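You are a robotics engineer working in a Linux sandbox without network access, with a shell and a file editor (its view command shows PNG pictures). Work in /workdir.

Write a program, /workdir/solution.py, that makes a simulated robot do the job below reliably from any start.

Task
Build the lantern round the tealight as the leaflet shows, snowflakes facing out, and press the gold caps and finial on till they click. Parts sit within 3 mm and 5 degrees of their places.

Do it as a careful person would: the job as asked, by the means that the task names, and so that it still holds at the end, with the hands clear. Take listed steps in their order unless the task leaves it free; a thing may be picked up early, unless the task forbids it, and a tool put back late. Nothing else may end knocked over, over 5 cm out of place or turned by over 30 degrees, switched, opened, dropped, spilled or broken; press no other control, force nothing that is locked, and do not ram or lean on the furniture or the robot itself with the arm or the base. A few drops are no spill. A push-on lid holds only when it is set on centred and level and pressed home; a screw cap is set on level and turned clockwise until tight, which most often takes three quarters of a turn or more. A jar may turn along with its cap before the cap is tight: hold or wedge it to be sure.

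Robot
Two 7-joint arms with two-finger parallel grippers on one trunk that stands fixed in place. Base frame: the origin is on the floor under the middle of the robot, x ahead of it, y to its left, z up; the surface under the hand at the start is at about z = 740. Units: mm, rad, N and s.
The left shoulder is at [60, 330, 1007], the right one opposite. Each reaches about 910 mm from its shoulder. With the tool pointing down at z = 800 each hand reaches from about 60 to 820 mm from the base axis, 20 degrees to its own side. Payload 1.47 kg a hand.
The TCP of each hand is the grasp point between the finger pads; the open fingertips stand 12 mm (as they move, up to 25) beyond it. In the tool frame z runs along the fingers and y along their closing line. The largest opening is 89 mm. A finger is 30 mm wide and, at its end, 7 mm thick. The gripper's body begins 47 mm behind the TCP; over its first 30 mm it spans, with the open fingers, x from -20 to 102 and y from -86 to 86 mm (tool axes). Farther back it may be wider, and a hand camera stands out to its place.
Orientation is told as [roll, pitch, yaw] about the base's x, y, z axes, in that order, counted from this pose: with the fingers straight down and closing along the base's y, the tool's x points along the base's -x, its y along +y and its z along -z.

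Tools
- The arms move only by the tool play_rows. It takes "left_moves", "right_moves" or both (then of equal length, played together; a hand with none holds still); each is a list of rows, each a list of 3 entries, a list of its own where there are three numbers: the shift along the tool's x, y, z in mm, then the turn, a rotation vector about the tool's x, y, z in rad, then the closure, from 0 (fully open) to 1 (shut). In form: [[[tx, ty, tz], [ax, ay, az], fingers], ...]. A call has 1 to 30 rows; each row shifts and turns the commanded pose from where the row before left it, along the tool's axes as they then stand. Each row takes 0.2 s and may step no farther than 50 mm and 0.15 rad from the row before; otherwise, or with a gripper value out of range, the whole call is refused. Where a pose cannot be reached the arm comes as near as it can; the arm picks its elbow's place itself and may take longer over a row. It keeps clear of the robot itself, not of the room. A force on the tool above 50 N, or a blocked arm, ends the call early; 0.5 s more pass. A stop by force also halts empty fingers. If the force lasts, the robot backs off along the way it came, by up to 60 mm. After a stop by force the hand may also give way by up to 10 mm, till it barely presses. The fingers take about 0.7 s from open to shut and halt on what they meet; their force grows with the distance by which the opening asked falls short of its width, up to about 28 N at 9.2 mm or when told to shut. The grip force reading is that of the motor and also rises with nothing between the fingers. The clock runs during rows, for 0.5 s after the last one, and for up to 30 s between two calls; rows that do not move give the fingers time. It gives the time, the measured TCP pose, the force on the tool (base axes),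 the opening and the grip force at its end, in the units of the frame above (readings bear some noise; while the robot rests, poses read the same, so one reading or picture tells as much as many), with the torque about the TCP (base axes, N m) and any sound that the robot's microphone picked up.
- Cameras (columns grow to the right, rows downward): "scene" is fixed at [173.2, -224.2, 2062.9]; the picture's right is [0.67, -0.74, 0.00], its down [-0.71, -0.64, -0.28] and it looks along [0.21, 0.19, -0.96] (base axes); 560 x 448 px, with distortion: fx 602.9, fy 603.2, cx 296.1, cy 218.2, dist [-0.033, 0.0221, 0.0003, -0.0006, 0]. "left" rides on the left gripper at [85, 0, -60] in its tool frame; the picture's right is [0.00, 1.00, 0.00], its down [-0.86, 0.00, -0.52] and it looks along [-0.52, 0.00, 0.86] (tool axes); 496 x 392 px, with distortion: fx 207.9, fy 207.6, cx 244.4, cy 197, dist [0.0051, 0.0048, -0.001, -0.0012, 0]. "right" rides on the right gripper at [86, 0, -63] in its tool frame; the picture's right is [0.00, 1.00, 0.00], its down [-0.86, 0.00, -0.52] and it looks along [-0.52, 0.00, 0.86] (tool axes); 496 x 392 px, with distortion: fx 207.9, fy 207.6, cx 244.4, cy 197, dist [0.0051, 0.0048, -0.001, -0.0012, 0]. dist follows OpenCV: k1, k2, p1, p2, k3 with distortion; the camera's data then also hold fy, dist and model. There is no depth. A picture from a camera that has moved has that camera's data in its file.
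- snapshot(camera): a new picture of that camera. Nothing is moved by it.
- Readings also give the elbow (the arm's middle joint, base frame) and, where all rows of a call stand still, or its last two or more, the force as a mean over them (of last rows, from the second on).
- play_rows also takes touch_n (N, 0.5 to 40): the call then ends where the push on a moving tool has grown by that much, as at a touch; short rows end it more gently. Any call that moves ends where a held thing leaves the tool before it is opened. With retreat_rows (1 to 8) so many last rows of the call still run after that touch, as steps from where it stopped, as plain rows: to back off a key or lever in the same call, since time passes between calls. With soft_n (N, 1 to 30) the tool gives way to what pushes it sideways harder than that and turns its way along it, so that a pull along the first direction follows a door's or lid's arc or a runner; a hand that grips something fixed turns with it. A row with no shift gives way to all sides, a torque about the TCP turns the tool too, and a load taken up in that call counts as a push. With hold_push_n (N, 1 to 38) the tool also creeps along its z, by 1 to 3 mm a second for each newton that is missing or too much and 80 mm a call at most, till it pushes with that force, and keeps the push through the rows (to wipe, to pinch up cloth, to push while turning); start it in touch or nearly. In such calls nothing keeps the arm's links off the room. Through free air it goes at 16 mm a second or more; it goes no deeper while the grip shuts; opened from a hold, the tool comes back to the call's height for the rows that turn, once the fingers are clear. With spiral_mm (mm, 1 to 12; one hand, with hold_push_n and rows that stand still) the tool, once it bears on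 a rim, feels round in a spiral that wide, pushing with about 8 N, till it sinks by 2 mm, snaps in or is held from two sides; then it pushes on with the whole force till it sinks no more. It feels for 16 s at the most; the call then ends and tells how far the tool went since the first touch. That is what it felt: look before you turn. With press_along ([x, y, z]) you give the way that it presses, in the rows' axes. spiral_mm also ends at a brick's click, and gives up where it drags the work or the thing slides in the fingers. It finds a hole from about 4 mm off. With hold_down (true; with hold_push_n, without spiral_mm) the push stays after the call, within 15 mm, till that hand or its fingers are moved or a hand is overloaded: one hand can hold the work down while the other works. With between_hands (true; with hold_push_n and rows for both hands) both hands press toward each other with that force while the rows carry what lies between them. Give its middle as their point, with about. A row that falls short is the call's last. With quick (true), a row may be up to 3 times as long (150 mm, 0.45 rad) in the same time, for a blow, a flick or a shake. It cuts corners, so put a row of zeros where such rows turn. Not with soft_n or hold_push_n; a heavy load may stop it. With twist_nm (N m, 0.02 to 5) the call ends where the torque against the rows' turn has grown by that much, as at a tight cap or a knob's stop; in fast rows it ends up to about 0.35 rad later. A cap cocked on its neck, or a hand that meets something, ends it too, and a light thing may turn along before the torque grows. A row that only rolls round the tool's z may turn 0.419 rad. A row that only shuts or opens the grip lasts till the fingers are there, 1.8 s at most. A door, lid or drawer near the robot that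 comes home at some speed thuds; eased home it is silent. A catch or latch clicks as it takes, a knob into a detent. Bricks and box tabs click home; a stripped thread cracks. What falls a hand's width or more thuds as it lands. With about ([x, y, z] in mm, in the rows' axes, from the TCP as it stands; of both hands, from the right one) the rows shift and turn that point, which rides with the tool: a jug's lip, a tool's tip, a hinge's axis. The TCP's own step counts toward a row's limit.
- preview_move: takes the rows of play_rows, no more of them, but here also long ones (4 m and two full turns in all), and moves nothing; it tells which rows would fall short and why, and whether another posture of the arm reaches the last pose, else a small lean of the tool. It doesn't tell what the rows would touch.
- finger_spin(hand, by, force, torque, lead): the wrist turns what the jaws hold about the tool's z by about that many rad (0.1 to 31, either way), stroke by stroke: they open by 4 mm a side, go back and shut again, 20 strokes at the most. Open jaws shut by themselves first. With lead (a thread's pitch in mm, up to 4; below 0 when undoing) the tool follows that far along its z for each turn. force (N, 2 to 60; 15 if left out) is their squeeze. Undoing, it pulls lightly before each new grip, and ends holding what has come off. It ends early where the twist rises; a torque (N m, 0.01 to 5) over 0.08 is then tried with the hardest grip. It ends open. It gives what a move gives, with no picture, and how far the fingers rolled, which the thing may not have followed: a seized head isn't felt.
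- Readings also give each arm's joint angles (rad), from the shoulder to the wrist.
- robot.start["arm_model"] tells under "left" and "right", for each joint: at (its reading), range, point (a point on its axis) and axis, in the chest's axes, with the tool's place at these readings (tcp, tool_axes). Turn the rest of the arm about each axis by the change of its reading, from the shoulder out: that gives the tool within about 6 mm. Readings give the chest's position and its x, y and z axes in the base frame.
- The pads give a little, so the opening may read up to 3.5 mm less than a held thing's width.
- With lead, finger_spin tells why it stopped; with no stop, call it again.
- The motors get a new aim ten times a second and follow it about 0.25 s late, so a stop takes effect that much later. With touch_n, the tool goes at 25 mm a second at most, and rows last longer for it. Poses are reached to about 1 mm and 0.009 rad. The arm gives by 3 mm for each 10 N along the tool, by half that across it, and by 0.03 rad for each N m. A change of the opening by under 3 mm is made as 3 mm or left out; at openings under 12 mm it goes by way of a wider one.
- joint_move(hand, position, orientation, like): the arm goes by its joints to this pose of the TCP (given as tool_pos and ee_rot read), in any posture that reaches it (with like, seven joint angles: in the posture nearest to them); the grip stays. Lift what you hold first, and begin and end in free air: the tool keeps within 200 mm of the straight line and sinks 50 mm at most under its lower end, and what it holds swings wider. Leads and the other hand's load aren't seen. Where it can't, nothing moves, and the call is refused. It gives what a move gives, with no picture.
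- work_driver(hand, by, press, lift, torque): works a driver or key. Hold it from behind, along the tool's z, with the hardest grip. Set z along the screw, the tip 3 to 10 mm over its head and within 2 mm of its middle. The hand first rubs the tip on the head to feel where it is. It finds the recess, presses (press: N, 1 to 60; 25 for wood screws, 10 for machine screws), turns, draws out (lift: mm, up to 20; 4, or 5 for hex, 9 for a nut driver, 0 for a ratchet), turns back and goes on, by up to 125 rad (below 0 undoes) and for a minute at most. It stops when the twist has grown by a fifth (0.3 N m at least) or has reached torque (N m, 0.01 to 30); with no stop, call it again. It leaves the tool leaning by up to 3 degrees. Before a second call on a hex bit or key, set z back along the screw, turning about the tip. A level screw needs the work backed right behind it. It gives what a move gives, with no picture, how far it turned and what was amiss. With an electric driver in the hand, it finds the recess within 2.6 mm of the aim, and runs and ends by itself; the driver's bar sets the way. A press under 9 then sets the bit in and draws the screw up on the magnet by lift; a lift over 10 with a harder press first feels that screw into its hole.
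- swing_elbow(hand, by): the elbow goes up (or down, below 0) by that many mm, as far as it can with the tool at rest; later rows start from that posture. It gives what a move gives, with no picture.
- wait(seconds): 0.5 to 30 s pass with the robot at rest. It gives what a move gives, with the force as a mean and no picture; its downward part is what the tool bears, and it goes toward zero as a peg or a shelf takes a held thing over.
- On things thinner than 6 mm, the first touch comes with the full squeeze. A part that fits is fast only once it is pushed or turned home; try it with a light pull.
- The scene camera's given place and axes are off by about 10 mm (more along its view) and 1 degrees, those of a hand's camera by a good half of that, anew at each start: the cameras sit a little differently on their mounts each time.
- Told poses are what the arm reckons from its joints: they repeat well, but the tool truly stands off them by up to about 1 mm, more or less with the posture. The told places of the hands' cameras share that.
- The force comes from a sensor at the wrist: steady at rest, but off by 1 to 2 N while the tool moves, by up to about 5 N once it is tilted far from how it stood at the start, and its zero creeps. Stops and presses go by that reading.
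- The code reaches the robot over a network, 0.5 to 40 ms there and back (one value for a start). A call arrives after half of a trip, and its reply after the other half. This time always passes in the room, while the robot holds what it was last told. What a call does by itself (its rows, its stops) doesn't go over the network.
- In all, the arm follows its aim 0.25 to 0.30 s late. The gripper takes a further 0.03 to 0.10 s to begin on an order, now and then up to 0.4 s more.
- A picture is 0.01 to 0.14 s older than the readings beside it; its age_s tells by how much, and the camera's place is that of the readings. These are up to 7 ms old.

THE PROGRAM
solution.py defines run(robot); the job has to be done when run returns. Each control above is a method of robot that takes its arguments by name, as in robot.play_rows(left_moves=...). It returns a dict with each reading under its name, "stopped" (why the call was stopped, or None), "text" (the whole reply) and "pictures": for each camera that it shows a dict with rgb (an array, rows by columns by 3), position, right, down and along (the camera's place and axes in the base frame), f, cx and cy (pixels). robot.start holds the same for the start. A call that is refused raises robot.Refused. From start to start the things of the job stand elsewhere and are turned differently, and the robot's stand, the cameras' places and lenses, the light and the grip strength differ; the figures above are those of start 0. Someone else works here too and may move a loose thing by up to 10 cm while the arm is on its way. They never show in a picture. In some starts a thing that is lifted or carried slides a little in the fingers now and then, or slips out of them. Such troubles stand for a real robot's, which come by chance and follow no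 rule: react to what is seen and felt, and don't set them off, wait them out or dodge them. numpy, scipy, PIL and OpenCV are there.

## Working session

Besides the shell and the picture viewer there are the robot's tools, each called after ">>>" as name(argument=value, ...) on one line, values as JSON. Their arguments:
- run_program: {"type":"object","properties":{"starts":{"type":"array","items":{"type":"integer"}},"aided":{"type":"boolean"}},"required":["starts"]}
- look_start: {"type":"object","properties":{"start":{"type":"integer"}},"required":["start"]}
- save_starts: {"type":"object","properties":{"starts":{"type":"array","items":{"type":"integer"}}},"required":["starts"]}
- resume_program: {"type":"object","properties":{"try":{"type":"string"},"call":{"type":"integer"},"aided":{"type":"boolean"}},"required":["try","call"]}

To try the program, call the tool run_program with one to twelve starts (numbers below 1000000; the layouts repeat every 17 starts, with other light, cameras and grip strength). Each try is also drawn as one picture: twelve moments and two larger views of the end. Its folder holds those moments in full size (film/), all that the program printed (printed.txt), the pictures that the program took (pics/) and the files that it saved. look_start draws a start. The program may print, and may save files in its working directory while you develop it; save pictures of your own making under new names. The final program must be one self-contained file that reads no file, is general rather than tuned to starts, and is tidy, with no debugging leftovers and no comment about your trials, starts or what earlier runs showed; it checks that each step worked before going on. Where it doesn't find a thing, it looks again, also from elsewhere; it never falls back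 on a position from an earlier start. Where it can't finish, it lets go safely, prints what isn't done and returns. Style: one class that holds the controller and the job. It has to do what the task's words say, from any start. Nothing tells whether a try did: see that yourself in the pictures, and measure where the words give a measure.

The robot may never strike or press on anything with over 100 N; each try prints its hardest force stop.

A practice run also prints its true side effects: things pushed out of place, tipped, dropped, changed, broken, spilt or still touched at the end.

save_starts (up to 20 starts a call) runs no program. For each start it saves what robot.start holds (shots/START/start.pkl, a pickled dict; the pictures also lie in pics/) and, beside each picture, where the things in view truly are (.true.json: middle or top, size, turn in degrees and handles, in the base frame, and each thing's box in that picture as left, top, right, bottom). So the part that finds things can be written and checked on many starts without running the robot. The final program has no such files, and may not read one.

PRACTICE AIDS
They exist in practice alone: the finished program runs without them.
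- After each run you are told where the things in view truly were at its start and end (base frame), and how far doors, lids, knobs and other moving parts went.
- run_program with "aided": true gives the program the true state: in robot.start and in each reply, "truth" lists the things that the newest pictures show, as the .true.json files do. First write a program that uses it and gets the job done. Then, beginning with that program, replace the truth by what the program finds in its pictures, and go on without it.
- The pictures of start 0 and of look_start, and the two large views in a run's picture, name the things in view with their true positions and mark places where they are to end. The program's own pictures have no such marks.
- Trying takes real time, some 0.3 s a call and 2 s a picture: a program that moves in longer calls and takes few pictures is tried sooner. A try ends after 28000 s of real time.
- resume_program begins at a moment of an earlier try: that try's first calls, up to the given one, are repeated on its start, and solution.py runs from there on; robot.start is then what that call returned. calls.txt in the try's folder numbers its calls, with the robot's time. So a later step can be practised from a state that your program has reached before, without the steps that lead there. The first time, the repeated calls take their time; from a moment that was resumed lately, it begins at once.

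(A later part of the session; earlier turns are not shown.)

```bash
cd /workdir; cat src/60_control.py; cat src/30_arm.py
```

```text
class LanternBuilder:
    """The controller and the job."""

    def __init__(self, robot):
        self.robot = robot
        self.state = robot.start
        self.hands = [self.make_hand(name) for name in ("left", "right")]
        self.parts = []
        self.base = None
        self.mat = None
        self.clutter = []
        self.last_seen = None
        self.clicks = 0
        self.failed_grasps = []
        self.pairs = {}
        self.chance = np.random.default_rng(0)
        self.holders = np.zeros((0, 4, 4))
        self.furnish([box((250, 1000), 700, (TABLE_HEIGHT, TABLE_HEIGHT + 160))])

    def furnish(self, boxes, height=TABLE_HEIGHT):
        """Sets what the arms keep clear of: the table, the robot's stand, the room's sides and these boxes."""
        stand = [pose(hand.arm.points[0]) @ box(90, 90, (-400, -100)) for hand in self.hands]
        sides = [box(1300, (y, 2 * y), 2000) for y in both(ELBOW_ROOM)]
        self.furniture = np.array([box((150, 1300), 900, (height - 60, height))] + stand + sides + boxes)

    def make_hand(self, name):
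        hand = Record(name=name, arm=make_arm(self.state["arm_model"][name], self.state),
                      part=None, hold=None, width=None)
        hand.rest = pose((290, 440 * np.sign(hand.arm.points[0, 1]), 1090)) @ yawed(np.pi) @ DOWN
        hand.parked = arm_boxes(hand.arm, postures(hand.arm, hand.rest[None])[0], hand_boxes(WIDEST))[0]
        hand.aim = self.tool(hand)
        hand.closure = max(0.0, 1 - self.reading(hand, "grip_width") / WIDEST)
        picture = self.state["pictures"][name]
        camera = pose(picture["position"])
        camera[:3, :3] = Rotation.from_matrix(
            np.transpose([picture[axis] for axis in ("right", "down", "along")])).as_matrix()
        hand.camera = link(inv(camera) @ hand.aim, 8.0, 0.015)
        return hand

    # ------------------------------------------------------------ readings and surroundings

    def reading(self, hand, name):
        return np.array(self.state[f"{hand.name}_{name}"], float)

    def tool(self, hand):
        turn = Rotation.from_euler("xyz", self.reading(hand, "ee_rot")).as_rotvec()
        return pose(self.reading(hand, "tool_pos"), turn) @ DOWN

    def other(self, hand):
        return self.hands[hand is self.hands[0]]

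    def carried(self, hand, load=True):
        """Boxes of a hand and of what it holds, in its tool frame."""
        boxes = hand_boxes(float(self.reading(hand, "grip_width")))
        return np.concatenate([boxes, hand.hold @ hand.part.kind.boxes]) if hand.part and load else boxes

    def body(self, hand, load=True):
        """Boxes of an arm as it stands."""
        joints = self.reading(hand, "joint angles")[None]
        return arm_boxes(hand.arm, joints, self.carried(hand, load))[0]

    def things(self, without=(), furniture=True):
        """Boxes of the furniture and of the parts that no hand holds."""
        left_out = [id(part) for part in (*without, *(hand.part for hand in self.hands))]
        boxes = [part.pose @ part.kind.boxes for part in self.parts if id(part) not in left_out]
        return np.concatenate([self.furniture[:len(self.furniture) * furniture], self.holders] + boxes)

    # ------------------------------------------------------------ moving

    def move(self, hand, path, stride=45.0, **guard):
        """Goes through poses along straight lines; tells whether nothing stopped it.

        Rows are relative, so the hand's aim is kept in step with what the readings tell.
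        """
        poses = [hand.aim]
        for goal in path:
            distance, angle = apart(poses[-1], goal)
            poses += list(between(poses[-1], goal, int(max(distance / stride, angle / 0.145)) + 1))
        steps = inv(poses[:-1]) @ poses[1:]
        rows = [[step[:3, 3].tolist(), turn_of(step).tolist(), hand.closure] for step in steps]
        for at in range(0, len(rows), 30):
            self.state = self.robot.play_rows(**{f"{hand.name}_moves": rows[at:at + 30]}, **guard)
            self.clicks += "snap" in str(self.state.get("heard"))
            if self.state["stopped"]:
                hand.aim = self.tool(hand)
                if "as was asked" in self.state["stopped"]:
                    line = np.concatenate([between(a, b, 12) for a, b in zip(poses, poses[1:])])
                    hand.aim = line[apart(hand.aim, line)[0].argmin()]
                self.check_grip(hand)
                return False
        hand.aim, miss = path[-1], inv(path[-1]) @ self.tool(hand)
        if norm(miss[:3, 3]) < 6 and norm(self.reading(hand, "wrist_force")) < 6:
            trust = min(0.9, 0.45 + norm(steps[:, :3, 3], axis=1).sum() / 200)
            hand.aim = hand.aim @ pose(trust * miss[:3, 3], trust * turn_of(miss))
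        self.check_grip(hand)
        return True

    def check_grip(self, hand):
        """Raises Trouble if a part has left the fingers."""
        part = hand.part
        if part and self.reading(hand, "grip_width") < max(0.5 * hand.width, 0.7):
            self.lose(part)
            if self.set_fingers(hand, 0) > 0.7:
                self.last_seen = self.let_go(hand)
            raise Trouble(f"the {part.kind.name} slipped out of the fingers")

    def set_fingers(self, hand, opening):
        hand.closure = float(np.clip(1 - opening / WIDEST, 0, 1))
        self.move(hand, [hand.aim] * 2)
        return float(self.reading(hand, "grip_width"))

    def settle(self, hand, goal, point=np.zeros(3), within=0.45):
        """Aims at a pose again till a point of the tool reads where that pose has it."""
        for _ in range(4):
            error = apply(goal, point) - apply(self.tool(hand), point)
            if norm(error * (1, 1, 0.4)) < within:
                break
            self.move(hand, [goal])

    def leg(self, hand, first, second, carried, fixed):
        """Tool poses along a straight line in joint space, if that keeps clear of things."""
        count = int(abs(second - first) @ (700, 600, 500, 600, 300, 350, 130) / 14) + 2
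        joints = np.linspace(first, second, count)
        boxes = arm_boxes(hand.arm, joints, carried)
        gaps = clearance(boxes, fixed)
        tools = forward(hand.arm, joints)[0]
        distance, angle = apart(tools[:-1], tools[1:])
        way = np.r_[0, np.cumsum(np.maximum(distance, angle * 300))]
        needed = np.minimum(gaps[0] + 0.1 * way, gaps[-1] + 0.1 * (way[-1] - way)) - 1.0
        if (gaps < np.minimum(needed, 12)).any():
            return None
        marks = np.linspace(0, way[-1], int(way[-1] / 41) + 2)[1:]
        shares = np.interp(marks, way, np.linspace(0, 1, count))[:, None]
        return list(forward(hand.arm, first + shares * (second - first))[0])

    def way_out(self, hand, tool, carried, fixed):
        """Tool poses along a straight line from a narrow place toward free air."""
        steps, ways = np.arange(0, 150, 10), []
        for line in (up(steps) @ tool, tool @ up(-steps)):
            gaps = clearance(line[:, None] @ carried, fixed, 13)
            passable = np.isfinite(postures(hand.arm, line)[1]) & (gaps > min(gaps[0] - 1, 3))
            last = np.where(np.cumprod(passable), gaps.round(), -np.inf).argmax()
            ways.append((-gaps[last].round(), last, list(line[:last + 1])))
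        return min(ways, key=lambda way: way[:2])[2]

    def route(self, hand, goal):
        """Tool poses from here to the goal, with as much room as can be had for a part to slide in the fingers."""
        carried = self.carried(hand)
        for sag in (12, 6) if hand.part else ():
            with suppress(Trouble):
                lower = inv(goal) @ up(-sag) @ goal @ hand.hold @ hand.part.kind.boxes
                return self.find_way(hand, goal, np.concatenate([carried, lower]))
        return self.find_way(hand, goal, carried)

    def find_way(self, hand, goal, carried):
        """Tool poses from here to the goal, by way of higher and nearer ones where needed."""
        fixed = np.concatenate([self.things(), grown(self.body(self.other(hand)), 10)])
        shoulder = hand.arm.points[0]
        leaving, arriving = (self.way_out(hand, end, carried, fixed) for end in (hand.aim, goal))
        stops = [leaving[-1], arriving[-1]]
        for end in stops[:2]:
            inward = unit((shoulder - end[:3, 3]) * (1, 1, 0))
            stops += [pose(inward * nearer + (0, 0, higher)) @ end for higher, nearer in
                      ((35, 0), (70, 0), (130, 0), (40, 25), (90, 40), (170, 70), (230, 140))]
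            stops += [end @ up(-70), up(60) @ end @ up(-90)]
        stops += [pose((380, y * np.sign(shoulder[1]), 1100)) @ yawed(yaw) @ DOWN
                  for y in (100, 350) for yaw in (np.pi - 1.5, np.pi, np.pi + 1.5)]
        joints, strain = postures(hand.arm, np.array(stops))
        now = self.reading(hand, "joint angles")
        if not np.isfinite(strain[1]):
            raise Trouble(f"a pose is out of the {hand.name} arm's reach")
        if apart(forward(hand.arm, joints[:1])[0][0], stops[0])[0] > 1:
            joints[0] = now
        joints[0, 6] += 2 * np.pi * np.round((now[6] - joints[0, 6]) / (2 * np.pi))
        gaps = clearance(arm_boxes(hand.arm, joints, carried), fixed)
        usable = (np.arange(len(stops)) < 2) | (np.isfinite(strain) & (gaps > 8))
        joints = joints[usable]
        lengths = norm((joints[:, None] - joints) * (6, 6, 4, 5, 3, 3, 2), axis=2) + 0.6
        if hand.part:
            lengths += 8 * ~self.on_mat(np.array(stops)[usable, :3, 3], -20)
        legs = {}
        while True:
            before = dijkstra(lengths, indices=0, return_predecessors=True)[1]
            if before[1] < 0:
                raise Trouble(f"no clear way for the {hand.name} arm")
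            path, at = [], 1
            while at:
                pair = before[at], at
                if pair not in legs:
                    legs[pair] = self.leg(hand, joints[pair[0]], joints[at], carried, fixed)
                if legs[pair] is None:
                    lengths[pair] = np.inf
                    break
                path, at = legs[pair] + legs[pair][-1:] + path, pair[0]
            else:
                return leaving[1:] + path[:-1] + arriving[::-1]

    def travel(self, hand, goal):
        """Goes to a pose through free air."""
        for _ in range(3):
            self.raise_elbow(hand)
            try:
                path = self.route(hand, goal)
            except Trouble:
                if not self.park(self.other(hand)):
                    raise
                path = self.route(hand, goal)
            if not self.move(hand, path + [goal]):
                raise Trouble(f"the {hand.name} arm was stopped: {self.state['stopped']}")
            distance, angle = apart(self.tool(hand), goal)
            if distance < 6 and angle < 0.04:
                return
            hand.aim = self.tool(hand)
        raise Trouble(f"the {hand.name} arm does not get to its pose")

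    def raise_elbow(self, hand):
        """Brings the elbow back on top, as the planned postures have it."""
        joints = postures(hand.arm, hand.aim[None])[0]
        sunk = forward(hand.arm, joints)[1][0, 3, 2] - self.reading(hand, "elbow")[2]
        if sunk > 12 and clearance(self.body(hand)[None], self.things())[0] > 10:
            self.state = self.robot.swing_elbow(hand=hand.name, by=float(sunk) + 20)

    def park(self, hand):
        """Takes an empty hand out of the way, after the other if that hems it in; tells whether it had to move."""
        if hand.part or apart(hand.aim, hand.rest)[0] < 10:
            return False
        try:
            path = self.route(hand, hand.rest)
        except Trouble:
            other = self.other(hand)
            self.move(other, self.route(other, other.rest))
            path = self.route(hand, hand.rest)
        self.move(hand, path)
        return True

    def make_room(self, hand, tools):
        """Parks the other hand if it is near where this one is going to work."""
        tools = np.concatenate([tools, tools @ up(-BACK)])
        boxes = arm_boxes(hand.arm, postures(hand.arm, tools)[0], self.carried(hand))
        if clearance(boxes, self.body(self.other(hand)), 40).min() < 35:
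            self.park(self.other(hand))


# ---------------------------------------------------------------- arm and gripper

def fingertip(opening):
    """How far the fingertips stand beyond the TCP; they swing on links 55 mm long."""
    return np.sqrt(55.0 ** 2 - (opening / 2 - 8.9) ** 2) - 30.0


def finger_boxes(opening):
    tip, half = fingertip(opening), opening / 2
    knuckle_y = np.interp(opening, (0, 18, 38, WIDEST), (52, 60, 68, 86))
    knuckle_z = np.interp(opening, (0, 18, 38, WIDEST), (-40, -42, -48, -68))
    boxes = [box(8, knuckle_y, (-80, knuckle_z + 10), 2)]
    for side in (-1, 1):
        pad = side * half, side * (half + 7)
        boxes += [box(15, pad, (tip - 39, tip - 2)),
                  box(13, pad, (tip - 39, tip)),
                  box(11, (side * half, side * (half + 13)), (tip - 40, tip - 10)),
                  box(15, (side * half, side * (half + 19)), (-50, tip - 36)),
                  box(8, (side * half, side * (knuckle_y + half + 19) / 2),
                      (-60, (knuckle_z + tip - 20) / 2))]
    return np.array(boxes)


def hand_boxes(opening):
    """Fingers, body, camera and wrist in the tool frame, the larger pieces with a margin."""
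    body = [box((-27, 33), 55, (-80, -47), 3), box((-33, 35), 55, (-120, -80), 3),
            box((-39, 38), 55, (-165, -120), 5), box((-59, -30), 19, (-123, -79), 5),
            box((68, 113), 22, (-103, -55), 7), box((30, 105), 16, (-135, -85), 7),
            box(45, 45, (-295, -165), 8)]
    return np.concatenate([finger_boxes(opening), body])


def make_arm(model, start):
    """An arm's joints as twists in the base frame."""
    chest = pose(start["chest position"])
    chest[:3, :3] = np.transpose(start["chest axes"])
    points = apply(chest, np.array(model["point"], float))
    axes = unit(np.array(model["axis"], float) @ chest[:3, :3].T)
    twists = np.zeros((7, 4, 4))
    twists[:, :3, :3] = np.cross(axes[:, None], -np.eye(3))
    twists[:, :3, 3] = np.cross(points, axes)
    tool = pose(model["tcp"], Rotation.from_matrix(np.transpose(model["tool_axes"])).as_rotvec())
    low, high = np.transpose(model["range"])
    return Record(at=np.array(model["at"]), points=points, axes=axes, twists=twists,
                  tool=chest @ tool, low=low, high=high)


def forward(arm, joints):
    """Tool poses, and the joints' points and axes, for rows of joint angles."""
    angle = (joints - arm.at)[..., None, None]
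    frames = EYE + np.sin(angle) * arm.twists + (1 - np.cos(angle)) * (arm.twists @ arm.twists)
    for i in range(1, 7):
        frames[:, i] = frames[:, i - 1] @ frames[:, i]
    points = (frames[..., :3, :3] @ arm.points[..., None])[..., 0] + frames[..., :3, 3]
    axes = (frames[..., :3, :3] @ arm.axes[..., None])[..., 0]
    return frames[:, 6] @ arm.tool, points, axes


def postures(arm, tools):
    """Joint angles with the elbow on top for tool poses, and how awkward each posture is."""
    bent = np.array([[0.0, 0.1, 0.0, 1.5, 0.0, 1.3, 0.0]])
    joints = np.repeat(bent, len(tools), 0)
    wrist = tools[:, :3, 3] - 247 * tools[:, :3, 2] - arm.points[0]
    seed = forward(arm, bent)[0][0, :3, 3] - arm.points[0]
    bearing = np.arctan2(wrist[:, 1], wrist[:, 0]) - np.arctan2(seed[1], seed[0])
    joints[:, 0] = np.angle(np.exp(1j * bearing)) * arm.axes[0, 2]
    free, low = [0, 1, 3, 4, 5], np.maximum(arm.low + 0.1, (-9, -9, -9, 0.46, -9, -9, -9))
    missed = np.full(len(tools), np.inf)
    busy = np.flatnonzero(norm(wrist, axis=1) < 740)
    for _ in range(30):
        now, points, axes = forward(arm, joints[busy])
        goal, along = tools[busy], now[:, None, :3, 2]
        error = np.c_[(goal - now)[:, :3, 3], 250 * (goal - now)[:, :3, 2]]
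        slope = np.concatenate([np.cross(axes, now[:, None, :3, 3] - points),
                                250 * np.cross(axes, along)], 2)[:, free]
        missed[busy] = norm(error, axis=1)
        normal = slope @ slope.swapaxes(1, 2) + np.eye(5) * (4 + 20 * missed[busy, None, None])
        step = np.linalg.solve(normal, slope @ error[..., None])[..., 0]
        joints[busy[:, None], free] += np.clip(step, -0.5, 0.5)
        joints = np.clip(joints, low, arm.high - 0.1)
        busy = busy[missed[busy] > 0.02]
    rest = inv(forward(arm, joints)[0]) @ tools
    joints[:, 6] = np.arctan2(rest[:, 1, 0], rest[:, 0, 0]) * (arm.axes[6] @ arm.tool[:3, 2])
    strain = (np.maximum(0, 0.9 - joints[:, 3]) * 5 + np.maximum(0, 0.7 - joints[:, 5]) * 4
              + np.maximum(0, abs(joints[:, 6]) - 2.0) * 2
              + np.maximum(0, abs(joints[:, 4]) - 1.2) + np.maximum(0, joints[:, 3] - 2.6) * 4)
    fine = (missed < 0.3) & (joints[:, 5] > 0.25) & (abs(joints[:, 6]) < arm.high[6] - 0.35)
    return joints, np.where(fine, strain, np.inf)


def arm_boxes(arm, joints, carried):
    """Boxes of the links and of what the wrist carries, for rows of joint angles."""
    tools, points, _ = forward(arm, joints)
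    elbow, wrist = points[:, 3], points[:, 5]
    links = [beam(points[:, 1], elbow, 65), beam(elbow, wrist + 45 * unit(wrist - elbow), 58)]
    return np.concatenate([tools[:, None] @ carried, np.stack(links, 1)], 1)
```

```bash
cd /workdir; cat src/85_skills.py
```

```text
    # ------------------------------------------------------------ taking and setting down

    def sight_part(self, hand, part, shift, turn, enough):
        """Corrects a part's pose by a picture from the hand that goes for it; tells whether it may be there."""
        view, before, fits = self.look(hand), part.pose, []
        for aside, reach in ((0, 5), (0, 2), (1.5, 2), (-1.5, 2)):
            part.pose = pose(aside * view.tool[:3, 1]) @ before
            fits.append((self.refine(part, [view], shift, turn, (reach, min(reach, 3), 2, 2)), part.pose, abs(aside)))
        sights, part.pose, _ = max(fits, key=lambda each: support(each[0]) - each[2] / 25)
        distance = norm(apply(part.pose - before, part.kind.middle))
        self.log("sight", part.kind.name, hand.name, support(sights), len(sights[0].support), distance, sights=sights)
        hidden, share = len(sights[0].support) < 12, support(sights)
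        if hidden or share < 0.4:
            part.pose = before
        return hidden or (share > enough and distance < (10 if share > 0.65 else 5))

    def grasp(self, hand, part, hold, width, shift=(2, 2, 0.4), turn=(0.003, 0.003, 0.04), enough=0.45):
        """Brings the fingers round a part and shuts them; tells whether it was still there to be had.

        Fingers that touch down early take the part as it is, if enough of it is between them.
        """
        self.set_fingers(hand, width + SPARE)
        self.travel(hand, withdrawn(part.kind, part.pose @ inv(hold), BACK))
        if not self.sight_part(hand, part, shift, turn, enough):
            return False
        tool = part.pose @ inv(hold)
        if not self.move(hand, [withdrawn(part.kind, tool, BACK - 8), tool], 5, touch_n=5):
            hold = inv(withdrawn(part.kind, tool, apart(tool, self.tool(hand))[0] + 1.5)) @ part.pose
            self.log("short", (inv(tool) @ self.tool(hand))[:3, 3])
        depth = fingertip(width) - apply(hold, part.kind.shape.points)[:, 2].min()
        if (apart(part.pose @ inv(hold), tool)[0] < np.clip(depth, 0.1, 8) and self.sight_part(
                hand, part, np.multiply(shift, 0.4), np.multiply(turn, 0.4), enough / 2)):
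            self.settle(hand, part.pose @ inv(hold), within=0.7)
            if part.kind is PANEL and width > 2:
                hold = up(-self.feel_ground(hand, width)) @ hold
            found = self.set_fingers(hand, 0)
            self.log("width", found)
            if max(width - 2.5, 0.7) < found < width + 1.5:
                hand.part, hand.hold, hand.width = part, hold, width
                return True
        self.failed_grasps.append(tool)
        self.back_off(hand, part.kind, width)
        return False

    def feel_ground(self, hand, width):
        """Goes so deep that the fingertips will brush the ground as they shut; returns how far it went."""
        start = hand.aim
        self.move(hand, [start @ up(10)], 1, touch_n=3)
        self.move(hand, [self.tool(hand) @ up(fingertip(WIDEST) - fingertip(width) + 0.8)])
        self.log("felt", (inv(start) @ hand.aim)[2, 3])
        return (inv(start) @ hand.aim)[2, 3]

    def back_off(self, hand, kind, width):
        """Opens the fingers and draws them back, or up if they meet something."""
        self.set_fingers(hand, width + SPARE)
        raised = up(2) @ hand.aim
        if not self.move(hand, [withdrawn(kind, raised, distance) for distance in (2, BACK)], 5, touch_n=8):
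            self.log("back off stopped", self.reading(hand, "wrist_force"))
            self.move(hand, [up(BACK) @ hand.aim], 5, touch_n=12)

    def release(self, hand):
        part, hand.part = hand.part, None
        part.pose = self.tool(hand) @ hand.hold
        self.back_off(hand, part.kind, hand.width)

    def pick(self, choice):
        """Takes a part where it rests and lifts it.

        A twisted part wedges in its stand and would lift the mat: the hand gives way to the twist, and pulls gently.
        """
        hand, part = choice.hand, choice.part
        hold = choice.hold @ inv(choice.shift)
        self.make_room(hand, [part.pose @ inv(hold)])
        if not self.grasp(hand, part, hold, choice.width):
            self.lose(part)
            raise Trouble(f"the {part.kind.name} was not where it had been seen")
        hand.hold = hand.hold @ choice.shift
        for _ in range(3):
            moment, place = self.reading(hand, "moment"), pose(hand.aim[:3, 3])
            self.log("lift", moment, self.reading(hand, "wrist_force"))
            if norm(moment) > 0.25:
                self.move(hand, [place @ pose(turn=0.04 * moment) @ inv(place) @ hand.aim] * 2)
            tool = hand.aim
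            if self.move(hand, [up(LIFT) @ tool], 3, touch_n=9):
                self.failed_grasps = []
                return
            self.move(hand, [tool], 3)
        self.failed_grasps += [tool] * 2
        self.release(hand)
        self.lose(part)
        raise Trouble(f"the {part.kind.name} holds fast where it rests")

    def set_down(self, hand, tilts):
        """Sets the held part on a free spot of the mat, tilted by one of these angles; tells whether it could.

        A tilted part is laid with its top toward the robot; it finds its own rest, and has to be looked for.
        """
        part, kind = hand.part, hand.part.kind
        turns = (round_about(12)[:, None, None] @ pitched(tilts)[:, None] @ kind.symmetry).reshape(-1, 4, 4)
        foot = (turns[:, 2, :3] @ kind.shape.points.T).min(1)
        fingers = np.concatenate([hand_boxes(hand.width + more) for more in (3, SPARE)])
        gap = np.maximum(0, foot + 1.2 - lowest((turns @ inv(hand.hold))[:, None] @ fingers))
        cost = gap / 2 + 3 * np.arccos(turns[:, 2, 2].clip(-1, 1)) + 3 * turns[:, 0, 2]
        cost += np.where(gap < 15 * np.any(tilts) + 0.01, self.chance.random(len(gap)), np.inf)
        spots = self.free_spots(part)
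        goals = (spots[:, None] @ up(gap - foot) @ turns).reshape(-1, 4, 4)
        best = self.best_goal(hand, goals, LIFT, np.tile(cost, len(spots)))
        if best is None:
            return False
        tool = goals[best] @ inv(hand.hold)
        self.make_room(hand, [tool])
        self.travel(hand, up(LIFT) @ tool)
        self.measure(hand, [self.look(hand)])
        self.move(hand, [up(10) @ goals[best] @ inv(hand.hold)], 10)
        self.lower(hand, 13, 1, 3)
        self.log("set down", goals[best][:3, 3], goals[best][:3, 2], self.height(hand, goals[best]))
        self.release(hand)
        part.pose = goals[best]
        if part.pose[2, 2] < 0.999:
            self.lose(part)
        return True

    def let_go(self, hand):
        """Leaves whatever the fingers hold on a free spot of the mat; returns that spot."""
        spot = self.free_spots(hand.part)[0]
        self.move(hand, [up(40) @ hand.aim], 8, touch_n=8)
        self.travel(hand, spot @ up(150) @ yawed(np.pi) @ DOWN)
        self.lower(hand, 120, 5, 3)
        self.set_fingers(hand, WIDEST)
        hand.part = None
        self.move(hand, [up(60) @ hand.aim], 8)
        return spot[:3, 3]

    def put_down(self, hand):
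        """Leaves on the mat what a hand may hold, as gently as it can."""
        if hand.part and not (self.set_down(hand, [0]) or self.set_down(hand, np.radians([15, 30, 90, 105, 180]))):
            self.let_go(hand)

    def nudge(self, part):
        """Pushes a part that cannot be taken hold of with shut fingertips; tells whether it could."""
        cost, hand, tool, shift = min(self.pushes(part), key=lambda push: push[0], default=[np.inf] * 4)
        if np.isfinite(cost):
            self.log("nudge", hand.name, cost, apply(part.pose, part.kind.middle), shift, tool[:3, 2])
            self.set_fingers(hand, 0)
            self.make_room(hand, [tool, pose(shift) @ tool])
            self.travel(hand, tool @ up(-25))
            if self.move(hand, [tool], 4, touch_n=4) and part.kind is PANEL:
                self.lower(hand, 3, 1, 2)
            self.move(hand, [pose(shift) @ hand.aim], 5, touch_n=9)
            self.move(hand, [pose(-5 * unit(shift)) @ hand.aim @ up(-back) for back in (1, 25)], 8)
            part.pose = pose(shift) @ part.pose
        return np.isfinite(cost)

    def fetch(self, kind, seat):
        """Takes a loose part for a seat: one that has fallen first, as it may be in the way."""
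        loose = self.loose(kind)
        parts = [part for part in loose if kind in (POST, PANEL) and part.pose[2, 2] < 0.99] or loose
        choice = self.choose(parts, seat)
        if not (choice or self.nudge(parts[-1])) and len(parts) < len(loose):
            choice = self.choose(loose, seat)
        if not choice:
            self.lose(parts[-1])
            raise Trouble(f"a {kind.name} cannot be taken hold of where it is seen")
        self.pick(choice)

    def hand_over(self, giver, seat):
        """Passes the held part to the other hand, in a grasp that brings it nearer to its seat.

        A part that is seen to have swung in the fingers stays with the giver, to be planned for anew.
        """
        taker, part, kind = self.other(giver), giver.part, giver.part.kind
        if kind not in PASSABLE:
            return False
        cost = self.onward(part, seat, True)[int(taker is self.hands[1])]
        cost = np.where(self.fit_together(kind, inv(giver.hold), giver.width), cost, np.inf).ravel()
        holds = inv(kind.symmetry[:, None] @ kind.tools).reshape(-1, 4, 4)
        for grasp in cost.argsort()[:min(12, np.isfinite(cost).sum())]:
            place = self.meeting(giver, holds[grasp])
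            if place is not None:
                break
        else:
            return False
        self.log("hand over", giver.name, cost[grasp], place[:3, 3], place[:3, 2])
        tool = place @ inv(giver.hold)
        self.make_room(giver, [tool])
        self.travel(giver, tool)
        self.measure(giver, self.views_of_load(giver, [tool], apply(place, kind.middle), kind is PANEL))
        part.pose = self.tool(giver) @ giver.hold
        if apart(place, part.pose)[1] > 0.2:
            return True
        if not self.grasp(taker, part, holds[grasp], kind.widths[0], 1.5, 0.015, 0.25):
            raise Trouble(f"the {taker.name} hand missed the {kind.name}")
        self.release(giver)
        return True

    # ------------------------------------------------------------ building

    def observe(self, hand, tools, target):
        """Sets the other hand where it sees a point from the side while this one works there."""
        watcher = self.other(hand)
        joints = postures(hand.arm, np.array(tools))[0]
        busy = arm_boxes(hand.arm, joints, self.carried(hand)).reshape(-1, 4, 4)
        covers = box_planes(np.concatenate([self.things(), self.body(hand, load=False)]))
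        spots, joints, cost = self.viewpoints(watcher, target, (230, 300), (-1.1, -0.75, 0.75, 1.1))
        eyes = (spots @ inv(watcher.camera.pose))[:, :3, 3]
        across = abs(unit(eyes - target) @ hand.aim[:3, 1])
        cost = (cost / 3 - 4 * np.minimum(across, 0.8) + norm(eyes - target, axis=1) / 150
                + abs(joints - self.reading(watcher, "joint angles")).sum(1) / 12)
        clear = clearance(arm_boxes(watcher.arm, joints, self.carried(watcher)), busy, 40) > 35
        order = [i for i in cost.argsort()
                 if clear[i] and across[i] > 0.35 and not blocked(target[None], eyes[i], covers)[0]]
        for i in order[:4]:
            with suppress(Trouble):
                self.travel(watcher, spots[i])
                return True
        self.make_room(hand, tools)
        return False

    def views_of_load(self, hand, tools, target, watched):
        """Pictures of a held part by its own hand and, if it is to be watched, by the other."""
        watching = watched and self.observe(hand, tools, target)
        return [self.look(each) for each in [hand] + [self.other(hand)] * watching]

    def fit_lantern(self, views, chains):
        """Fits the base and what sits on it to the views, from poses round about if need be.

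        Returns the base's pose and its support; the lantern as it is known follows that pose.
        """
        def trial(start, reaches):
            base.prior = start
            for each in sum(chains, [base]):
                each.pose = each.prior
            fit(sights, reaches)
            return support(sights), base.pose

        for again in (True, True, True, False):
            base, sights = link(EYE, (1.5, 1.5, 0.6), (0.002, 0.002, 0.01)), []
            for view, chain in zip(views, chains):
                sights.append(self.sight(view, BASE.rods, chain + [base], [self.base]))
                sights += [self.sight(view, part.kind.shape, chain + [base, link(part.seat)], [part])
                           for part in self.parts if part.seat is not None and part.kind is not PANEL]
            share, found = trial(self.base.pose, (5, 3, 2, 2))
            self.log("lantern", share, (found - self.base.pose)[:3, 3], round(turn_of(inv(self.base.pose) @ found)[2] * 1000), sights=sights if share < 0.7 else None)
            if share > 0.68 or not again:
                break
            starts = [self.base.pose @ pose((x, y, 0), (0, 0, yaw))
                      for x, y, yaw in product((0, 6, -6), (0, 6, -6), (0, 0.1, -0.1))]
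            better, other = max((trial(start, (9, 6, 4, 3, 2)) for start in starts), key=lambda each: each[0])
            if better < share + 0.04:
                share, found = trial(found, (3, 2))
                break
            self.follow(other)
        if share > 0.55:
            self.follow(found)
        return found, share

    def measure(self, hand, views, final=True, placing=False):
        """Fits the lantern and the held part to the views; returns the base's pose as this hand has it."""
        kind, tool = hand.part.kind, self.tool(hand)
        chains = [[hand.camera, link(inv(tool))] if view.hand is hand else world_chain(view, 1.0) for view in views]
        base, standing = self.fit_lantern(views, chains) if placing else (None, 0)
        if placing and final and standing < (0.15 if kind is FINIAL else 0.3):
            self.view_lantern()
            raise Trouble("the lantern is not where it stood")
        pads = up(fingertip(hand.width) - 8) @ pitched(np.arctan2(-tool[2, 0], -tool[2, 2]))
        sights = [self.sight(view, kind.shape, [link(chained(chain) @ tool)], [hand.part])
                  for view, chain in zip(views, chains)]

        def trial(hold, shift, turn, reaches):
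            grip = [link(pads, (shift, 0.3, shift), (0.005, turn, 0.005)), link(inv(pads) @ hold)]
            for sight in sights:
                sight.chain[1:] = grip
            fit(sights, reaches)
            slid, turned = apart(pads, chained(grip) @ inv(hand.hold) @ pads)
            doubt = 0.07 * np.tanh(slid / 2.5) + 0.1 * np.tanh(turned / 0.05)
            return Record(share=support(sights), merit=support(sights) - doubt, hold=chained(grip))

        trials = [trial(pads @ pose((x, 0, z), (0, turn, 0)) @ inv(pads) @ hand.hold, 1.8, 0.01 + abs(turn) / 3, (5, 3))
< truncated lines 280-331 >
... so arrives early.
        """
        for push in (4, 9):
            if self.height(hand, goal) > 12:
                self.lower(hand, self.height(hand, goal) - 5, 5, push + 3)
            if self.height(hand, goal) < 18:
                self.lower(hand, max(self.height(hand, goal), 0) + 3, 1, push)
            self.log("seated", self.height(hand, goal), self.reading(hand, "wrist_force"), (self.tool(hand) @ hand.hold - goal)[:2, 3])
            if self.height(hand, goal) < 2.8:
                return True
        return self.height(hand, goal) < 16 and hand.part.kind in (POST, PANEL)

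    def press(self, hand, forces, clicks):
        """Presses straight down, harder step by step, till there are more clicks than these."""
        def push(force):
            self.move(hand, [hand.aim] * 5, hold_push_n=force, press_along=(-hand.aim[2, :3]).tolist())
            hand.aim = self.tool(hand)
            self.log("press", force, hand.aim[2, 3], self.reading(hand, "wrist_force"), self.state.get("heard"))

        for force in forces:
            if self.clicks == clicks:
                push(force)
        push(1.5)

    def press_home(self, part, clicks):
        """Presses a cap or the finial from above with shut fingertips, till there are more clicks than these."""
        kind = part.kind
        tools = np.concatenate([part.pose @ kind.symmetry @ press.tool for press in kind.presses])
        cost = np.array([self.rate(hand, part, tools, 0, 12) for hand in self.hands])
        cost += 2 * np.repeat([press.cost for press in kind.presses], len(kind.symmetry))
        for _ in range(2):
            if self.clicks > clicks or not np.isfinite(cost.min()):
                return
            which, best = np.unravel_index(cost.argmin(), cost.shape)
            hand, tool = self.hands[which], tools[best]
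            self.log("press home", hand.name, cost.min(), tool[:3, 2])
            cost[which, apart(tool, tools)[1] < 0.6] += 3
            self.set_fingers(hand, 0)
            self.make_room(hand, [tool])
            self.travel(hand, up(12) @ tool)
            self.settle(hand, up(12) @ tool)
            if not self.lower(hand, 16, 2, 3):
                self.press(hand, (15, 22, 29, 34, 38, 38), clicks)
            self.move(hand, [up(15) @ hand.aim], 5)

    def place(self, hand, seat):
        """Brings the held part down on its seat and lets go of it.

        The other hand looks on if the part's own hand is not sure of it; that sees a panel only edge on.
        """
        part, kind, clicks = hand.part, hand.part.kind, self.clicks
        for watched in (kind is PANEL, True):
            home = self.base.pose @ seat @ inv(hand.hold)
            hover = up(kind.entry + HOVER) @ home
            tools = [hover, home, withdrawn(kind, home, BACK)]
            self.make_room(hand, tools)
            self.travel(hand, hover)
            foot = apply(self.base.pose @ seat, (0, 0, kind.entry + HOVER))
            seen = self.measure(hand, self.views_of_load(hand, tools, foot, watched), watched, True)
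            goal = seen.base @ seat
            if (seen.sure or watched) and self.best_goal(hand, up([1.5]) @ goal, kind.entry) is not None:
                if self.enter(hand, goal, watched):
                    break
        else:
            raise Trouble(f"the {kind.name} does not find its way in")
        if kind in (CAP, FINIAL):
            self.press(hand, (8, 15), clicks)
        elif not self.slide_home(hand, goal):
            self.move(hand, [up(kind.entry + HOVER - self.height(hand, goal)) @ hand.aim], 8)
            raise Trouble(f"the {kind.name} does not go home")
        self.release(hand)
        if kind in (CAP, FINIAL) and self.clicks == clicks:
            part.pose = goal
            self.press_home(part, clicks)
            if self.clicks == clicks:
                self.lose(part)
                raise Trouble(f"the {kind.name} does not click")
        part.seat, part.pose = seat, self.base.pose @ seat

    def follow(self, base):
        """Moves the lantern, as it is known, level to where its base was seen."""
        shift = (base - self.base.pose)[:3, 3] * (1, 1, 0)
        moved = pose(shift) @ self.base.pose @ yawed(turn_of(inv(self.base.pose) @ base)[2])
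        for part in self.parts:
            if part.seat is not None:
                part.pose = moved @ part.seat

    def filled(self, kind, seat):
        return any(part.kind is kind and part.seat is not None and norm((part.seat - seat)[:3, 3]) < 5
                   for part in self.parts)

    def advance(self, kind, seat):
        """Takes the next step toward getting a part of this kind onto a seat."""
        hand = next((hand for hand in self.hands if hand.part), None)
        if hand:
            best = self.best_goal(hand, self.base.pose @ seat @ kind.symmetry, kind.entry + HOVER)
            if best is not None:
                hand.hold = hand.hold @ inv(kind.symmetry[best])
                self.place(hand, seat)
            elif not ((kind is not PANEL and self.set_down(hand, [0])) or self.hand_over(hand, seat)
                      or self.set_down(hand, np.radians([15, 30, 90, 105]))):
                raise Trouble(f"the {kind.name} cannot be set down as it is held")
        elif self.loose(kind) and self.last_seen is None:
            self.fetch(kind, seat)
        else:
            self.search(kind)
            if not (self.loose(kind) or self.filled(kind, seat)):
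                raise Trouble(f"no {kind.name} is to be found")

    def install(self, kind, seat):
        """Gets a part of this kind onto a seat, going on from whatever each step has left."""
        troubles = []
        for _ in range(40):
            if self.filled(kind, seat):
                return
            try:
                self.advance(kind, seat)
            except Trouble as trouble:
                self.log("TROUBLE", trouble)
                troubles.append(str(trouble).split(":")[0])
                if troubles.count(troubles[-1]) > (2 if "stopped" in troubles[-1] else 4):
                    raise
        raise Trouble(f"the {kind.name} cannot be brought to its place")

    def drag_base(self, goal):
        """Slides the base toward a pose by a rod, preferably one that has far to go."""
        base, level = self.base, self.base.pose
        places = np.concatenate([level @ BASE.symmetry, goal @ BASE.symmetry])
        starts, ends = np.split(places @ BASE.tools[:, None], 2, 1)
        cost = np.array([self.rate_grasps(hand, base, places, 0).reshape(-1, 2, 4).max(1) for hand in self.hands])
        cost += (BASE.costs[:, None] + 2 * abs(starts[..., 1, 1]) + starts[..., 0, 3] / 100
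                 - norm((ends - starts)[..., :3, 3], axis=2) / 2)
        if np.isfinite(cost.min()):
            which, grasp, place = np.unravel_index(cost.argmin(), cost.shape)
            hand, hold = self.hands[which], inv(starts[grasp, place]) @ level
            self.make_room(hand, [starts[grasp, place], ends[grasp, place]])
            if self.grasp(hand, base, hold, BASE.widths[grasp]):
                self.move(hand, [goal @ inv(hold)], 3, touch_n=15)
                self.release(hand)
            base.pose, moved = level, base.pose
            self.follow(moved)
            self.view_lantern()
            self.log("dragged", starts[grasp, place][:3, 3], (base.pose - goal)[:3, 3], round(turn_of(inv(goal) @ base.pose)[2] * 1000))

    def pull_base(self):
        """Slides the base a little nearer if it stands far out or has a part close behind it."""
        middle = self.base.pose[:3, 3]
        behind = pose(middle) @ box((40, 170), 110, 40)
        if middle[0] < FAR and not within(np.array([part.pose[:3, 3] for part in self.parts]), [behind]).any():
            return
        shifts = pose(np.outer(np.arange(12, 41, 2), (-1, 0, 0)))
        swept = (shifts @ pose(middle) @ box((-100, 0), 66, (2, 30)))[:, None]
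        for goal in shifts[clearance(swept, self.things([self.base])) > 0][-1:] @ self.base.pose:
            for _ in range(3):
                distance, angle = apart(self.base.pose, goal)
                if distance + 46 * angle > 7:
                    self.drag_base(goal)

    def clear_round(self):
        """Brings those gold parts to the front that the lantern's walls would put out of reach."""
        room = self.furniture
        self.furniture = np.concatenate([room, [self.base.pose @ box(66, 66, (0, 140))]])
        hemmed_in = [part for part in self.loose(CAP) + self.loose(FINIAL) if not any(np.isfinite(
            self.rate_grasps(hand, part, part.pose @ part.kind.symmetry, LIFT)).any() for hand in self.hands)]
        self.furniture = room
        for part in hemmed_in:
            choice = self.choose([part], SEATS[part.kind.name][0])
            self.log("hemmed in", part.kind.name, part.pose[:3, 3], bool(choice))
            if choice:
                with suppress(Trouble):
                    self.pick(choice)
                    self.put_down(choice.hand)
                self.put_down(choice.hand)
            if self.last_seen is not None:
                self.search(part.kind)

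    def twist(self, hand, post):
        """By how much a hand's camera sees a post turned on its rod, or None; the post's pose follows."""
        view, square, fits = self.look(hand), self.base.pose @ post.seat, []
        for x, y, yaw in product([0] + both(2), [0] + both(2), [0] + both(0.11)):
            post.pose = square @ pose((x, y, 0), (0, 0, yaw))
            sights = self.refine(post, [view], (1, 1, 0.4), (0.004, 0.004, 0.08), (4, 3, 2, 2))
            fits.append((support(sights), post.pose))
        share, post.pose = max(fits, key=lambda each: each[0])
        self.log("twist", hand.name, square[:3, 3], share, (post.pose - square)[:2, 3], [(round(float(s), 2), round(float(np.degrees(turn_of(inv(square) @ p)[2])), 1)) for s, p in sorted(fits, key=lambda e: -e[0])[::4][:4]])
        return turn_of(inv(square) @ post.pose)[2] if share > 0.6 else None

    def square_up(self, post):
        """Looks at a post from above, and turns it back by its outer ribs if the panels have twisted it on its rod."""
        tools = np.concatenate([post.pose @ round_about(4) @ rib.tool for rib in POST.ribs])
        holds, overhead = inv(tools) @ post.pose, tools.copy()
        overhead[:, :3, 3] = apply(post.pose, (0, 0, 100))
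        overhead = overhead @ pose((-73, 0, -45))
        cost = np.array([self.rate(hand, post, tools, 18, 0) + self.rate(hand, post, overhead, 18, 0)
                         for hand in self.hands]) + np.repeat([2 * rib.cost for rib in POST.ribs], 4)
        for _ in range(4 * np.isfinite(cost.min())):
            which, best = np.unravel_index(cost.argmin(), cost.shape)
            hand, hold = self.hands[which], holds[best]
            self.log("square", hand.name, cost.min(), tools[best][:3, 2], tools[best][:3, 0], hold[:3, 3])
            self.make_room(hand, [tools[best], overhead[best]])
            self.set_fingers(hand, 18 + SPARE)
            self.travel(hand, overhead[best])
            twist = self.twist(hand, post)
            if twist is None:
                cost[which, apart(tools[best], tools)[1] < 0.1] += 10
            elif abs(twist) < 0.035:
                break
            elif self.grasp(hand, post, hold, 18, (0.5, 0.5, 0.4), 0.003, 0.3):
                hand.part = None
                twist = turn_of(inv(self.base.pose @ post.seat) @ self.tool(hand) @ hold)[2]
                self.move(hand, [hand.aim @ hold @ yawed(-twist) @ inv(hold)] * 2)
                self.log("turned", float(np.degrees(twist)), self.reading(hand, "wrist_force"))
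                self.back_off(hand, POST, 18)

    def find_lantern(self):
        """Looks all over the mat for a lantern that is not where it stood."""
        views, stood = [view for hand in self.hands for view in self.survey(hand)], self.base.pose
        fits = [(stood, 0.55)]
        for starts, _ in self.candidates(BASE, BASE.rests, ColourMaps(views, *self.area()), 8):
            self.follow(min(starts[0] @ BASE.symmetry, key=lambda alike: apart(stood, alike)[1]))
            near = self.nearest(views, self.base.pose[:3, 3], 3)
            fits.append(self.fit_lantern(near, [world_chain(view) for view in near]))
        self.follow(max(fits, key=lambda each: each[1])[0])

    def view_lantern(self):
        """Looks at the lantern from all round to find afresh where it stands; returns the pictures."""
        for again in (True, False):
            views = self.look_closer(apply(self.base.pose, (0, 0, 70)), (230, 270))
            if views and self.fit_lantern(views, [world_chain(view) for view in views])[1] > 0.5:
                return views
            if again:
                self.find_lantern()
        raise Trouble("the lantern is not to be found")

    def inspect(self, kind):
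        """Checks by sight that the parts of a kind sit on their seats, and forgets those that do not."""
        views = self.view_lantern()
        for part in [part for part in self.parts if part.kind is kind and part.seat is not None]:
            known = self.parts
            self.parts = [other for other in known if other is not part]
            if self.at_seat(kind, part.seat, views, 0.45):
                self.parts = known
            else:
                self.last_seen = apply(part.pose, kind.middle)

    def build(self):
        self.pull_base()
        self.clear_round()
        for kind, seats in STEPS:
            for _ in range(3):
                if all(self.filled(kind, seat) for seat in seats):
                    break
                for seat in sorted(seats, key=lambda seat: -(self.base.pose @ seat)[0, 3]):
                    self.install(kind, seat)
                self.inspect(kind)
            if not all(self.filled(kind, seat) for seat in seats):
                raise Trouble(f"a {kind.name} does not stay on its seat")
            for post in [part for part in self.parts if part.kind is POST and kind is PANEL]:
                with suppress(Trouble):
                    self.square_up(post)
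                post.pose = self.base.pose @ post.seat

    def stand_clear(self):
        """Sets down what is still held, and takes both hands away."""
        for hand in self.hands:
            with suppress(Trouble):
                self.put_down(hand)
        for hand in self.hands:
            with suppress(Trouble):
                self.park(hand)

    def run(self):
        try:
            self.take_stock()
            self.build()
            print("The lantern is built.")
        except (Trouble, self.robot.Refused) as trouble:
            left = [kind.name for kind, seats in STEPS for seat in seats if not self.filled(kind, seat)]
            print(f"Not finished: {trouble}. Not in place: {', '.join(left)}.")
        self.stand_clear()
```

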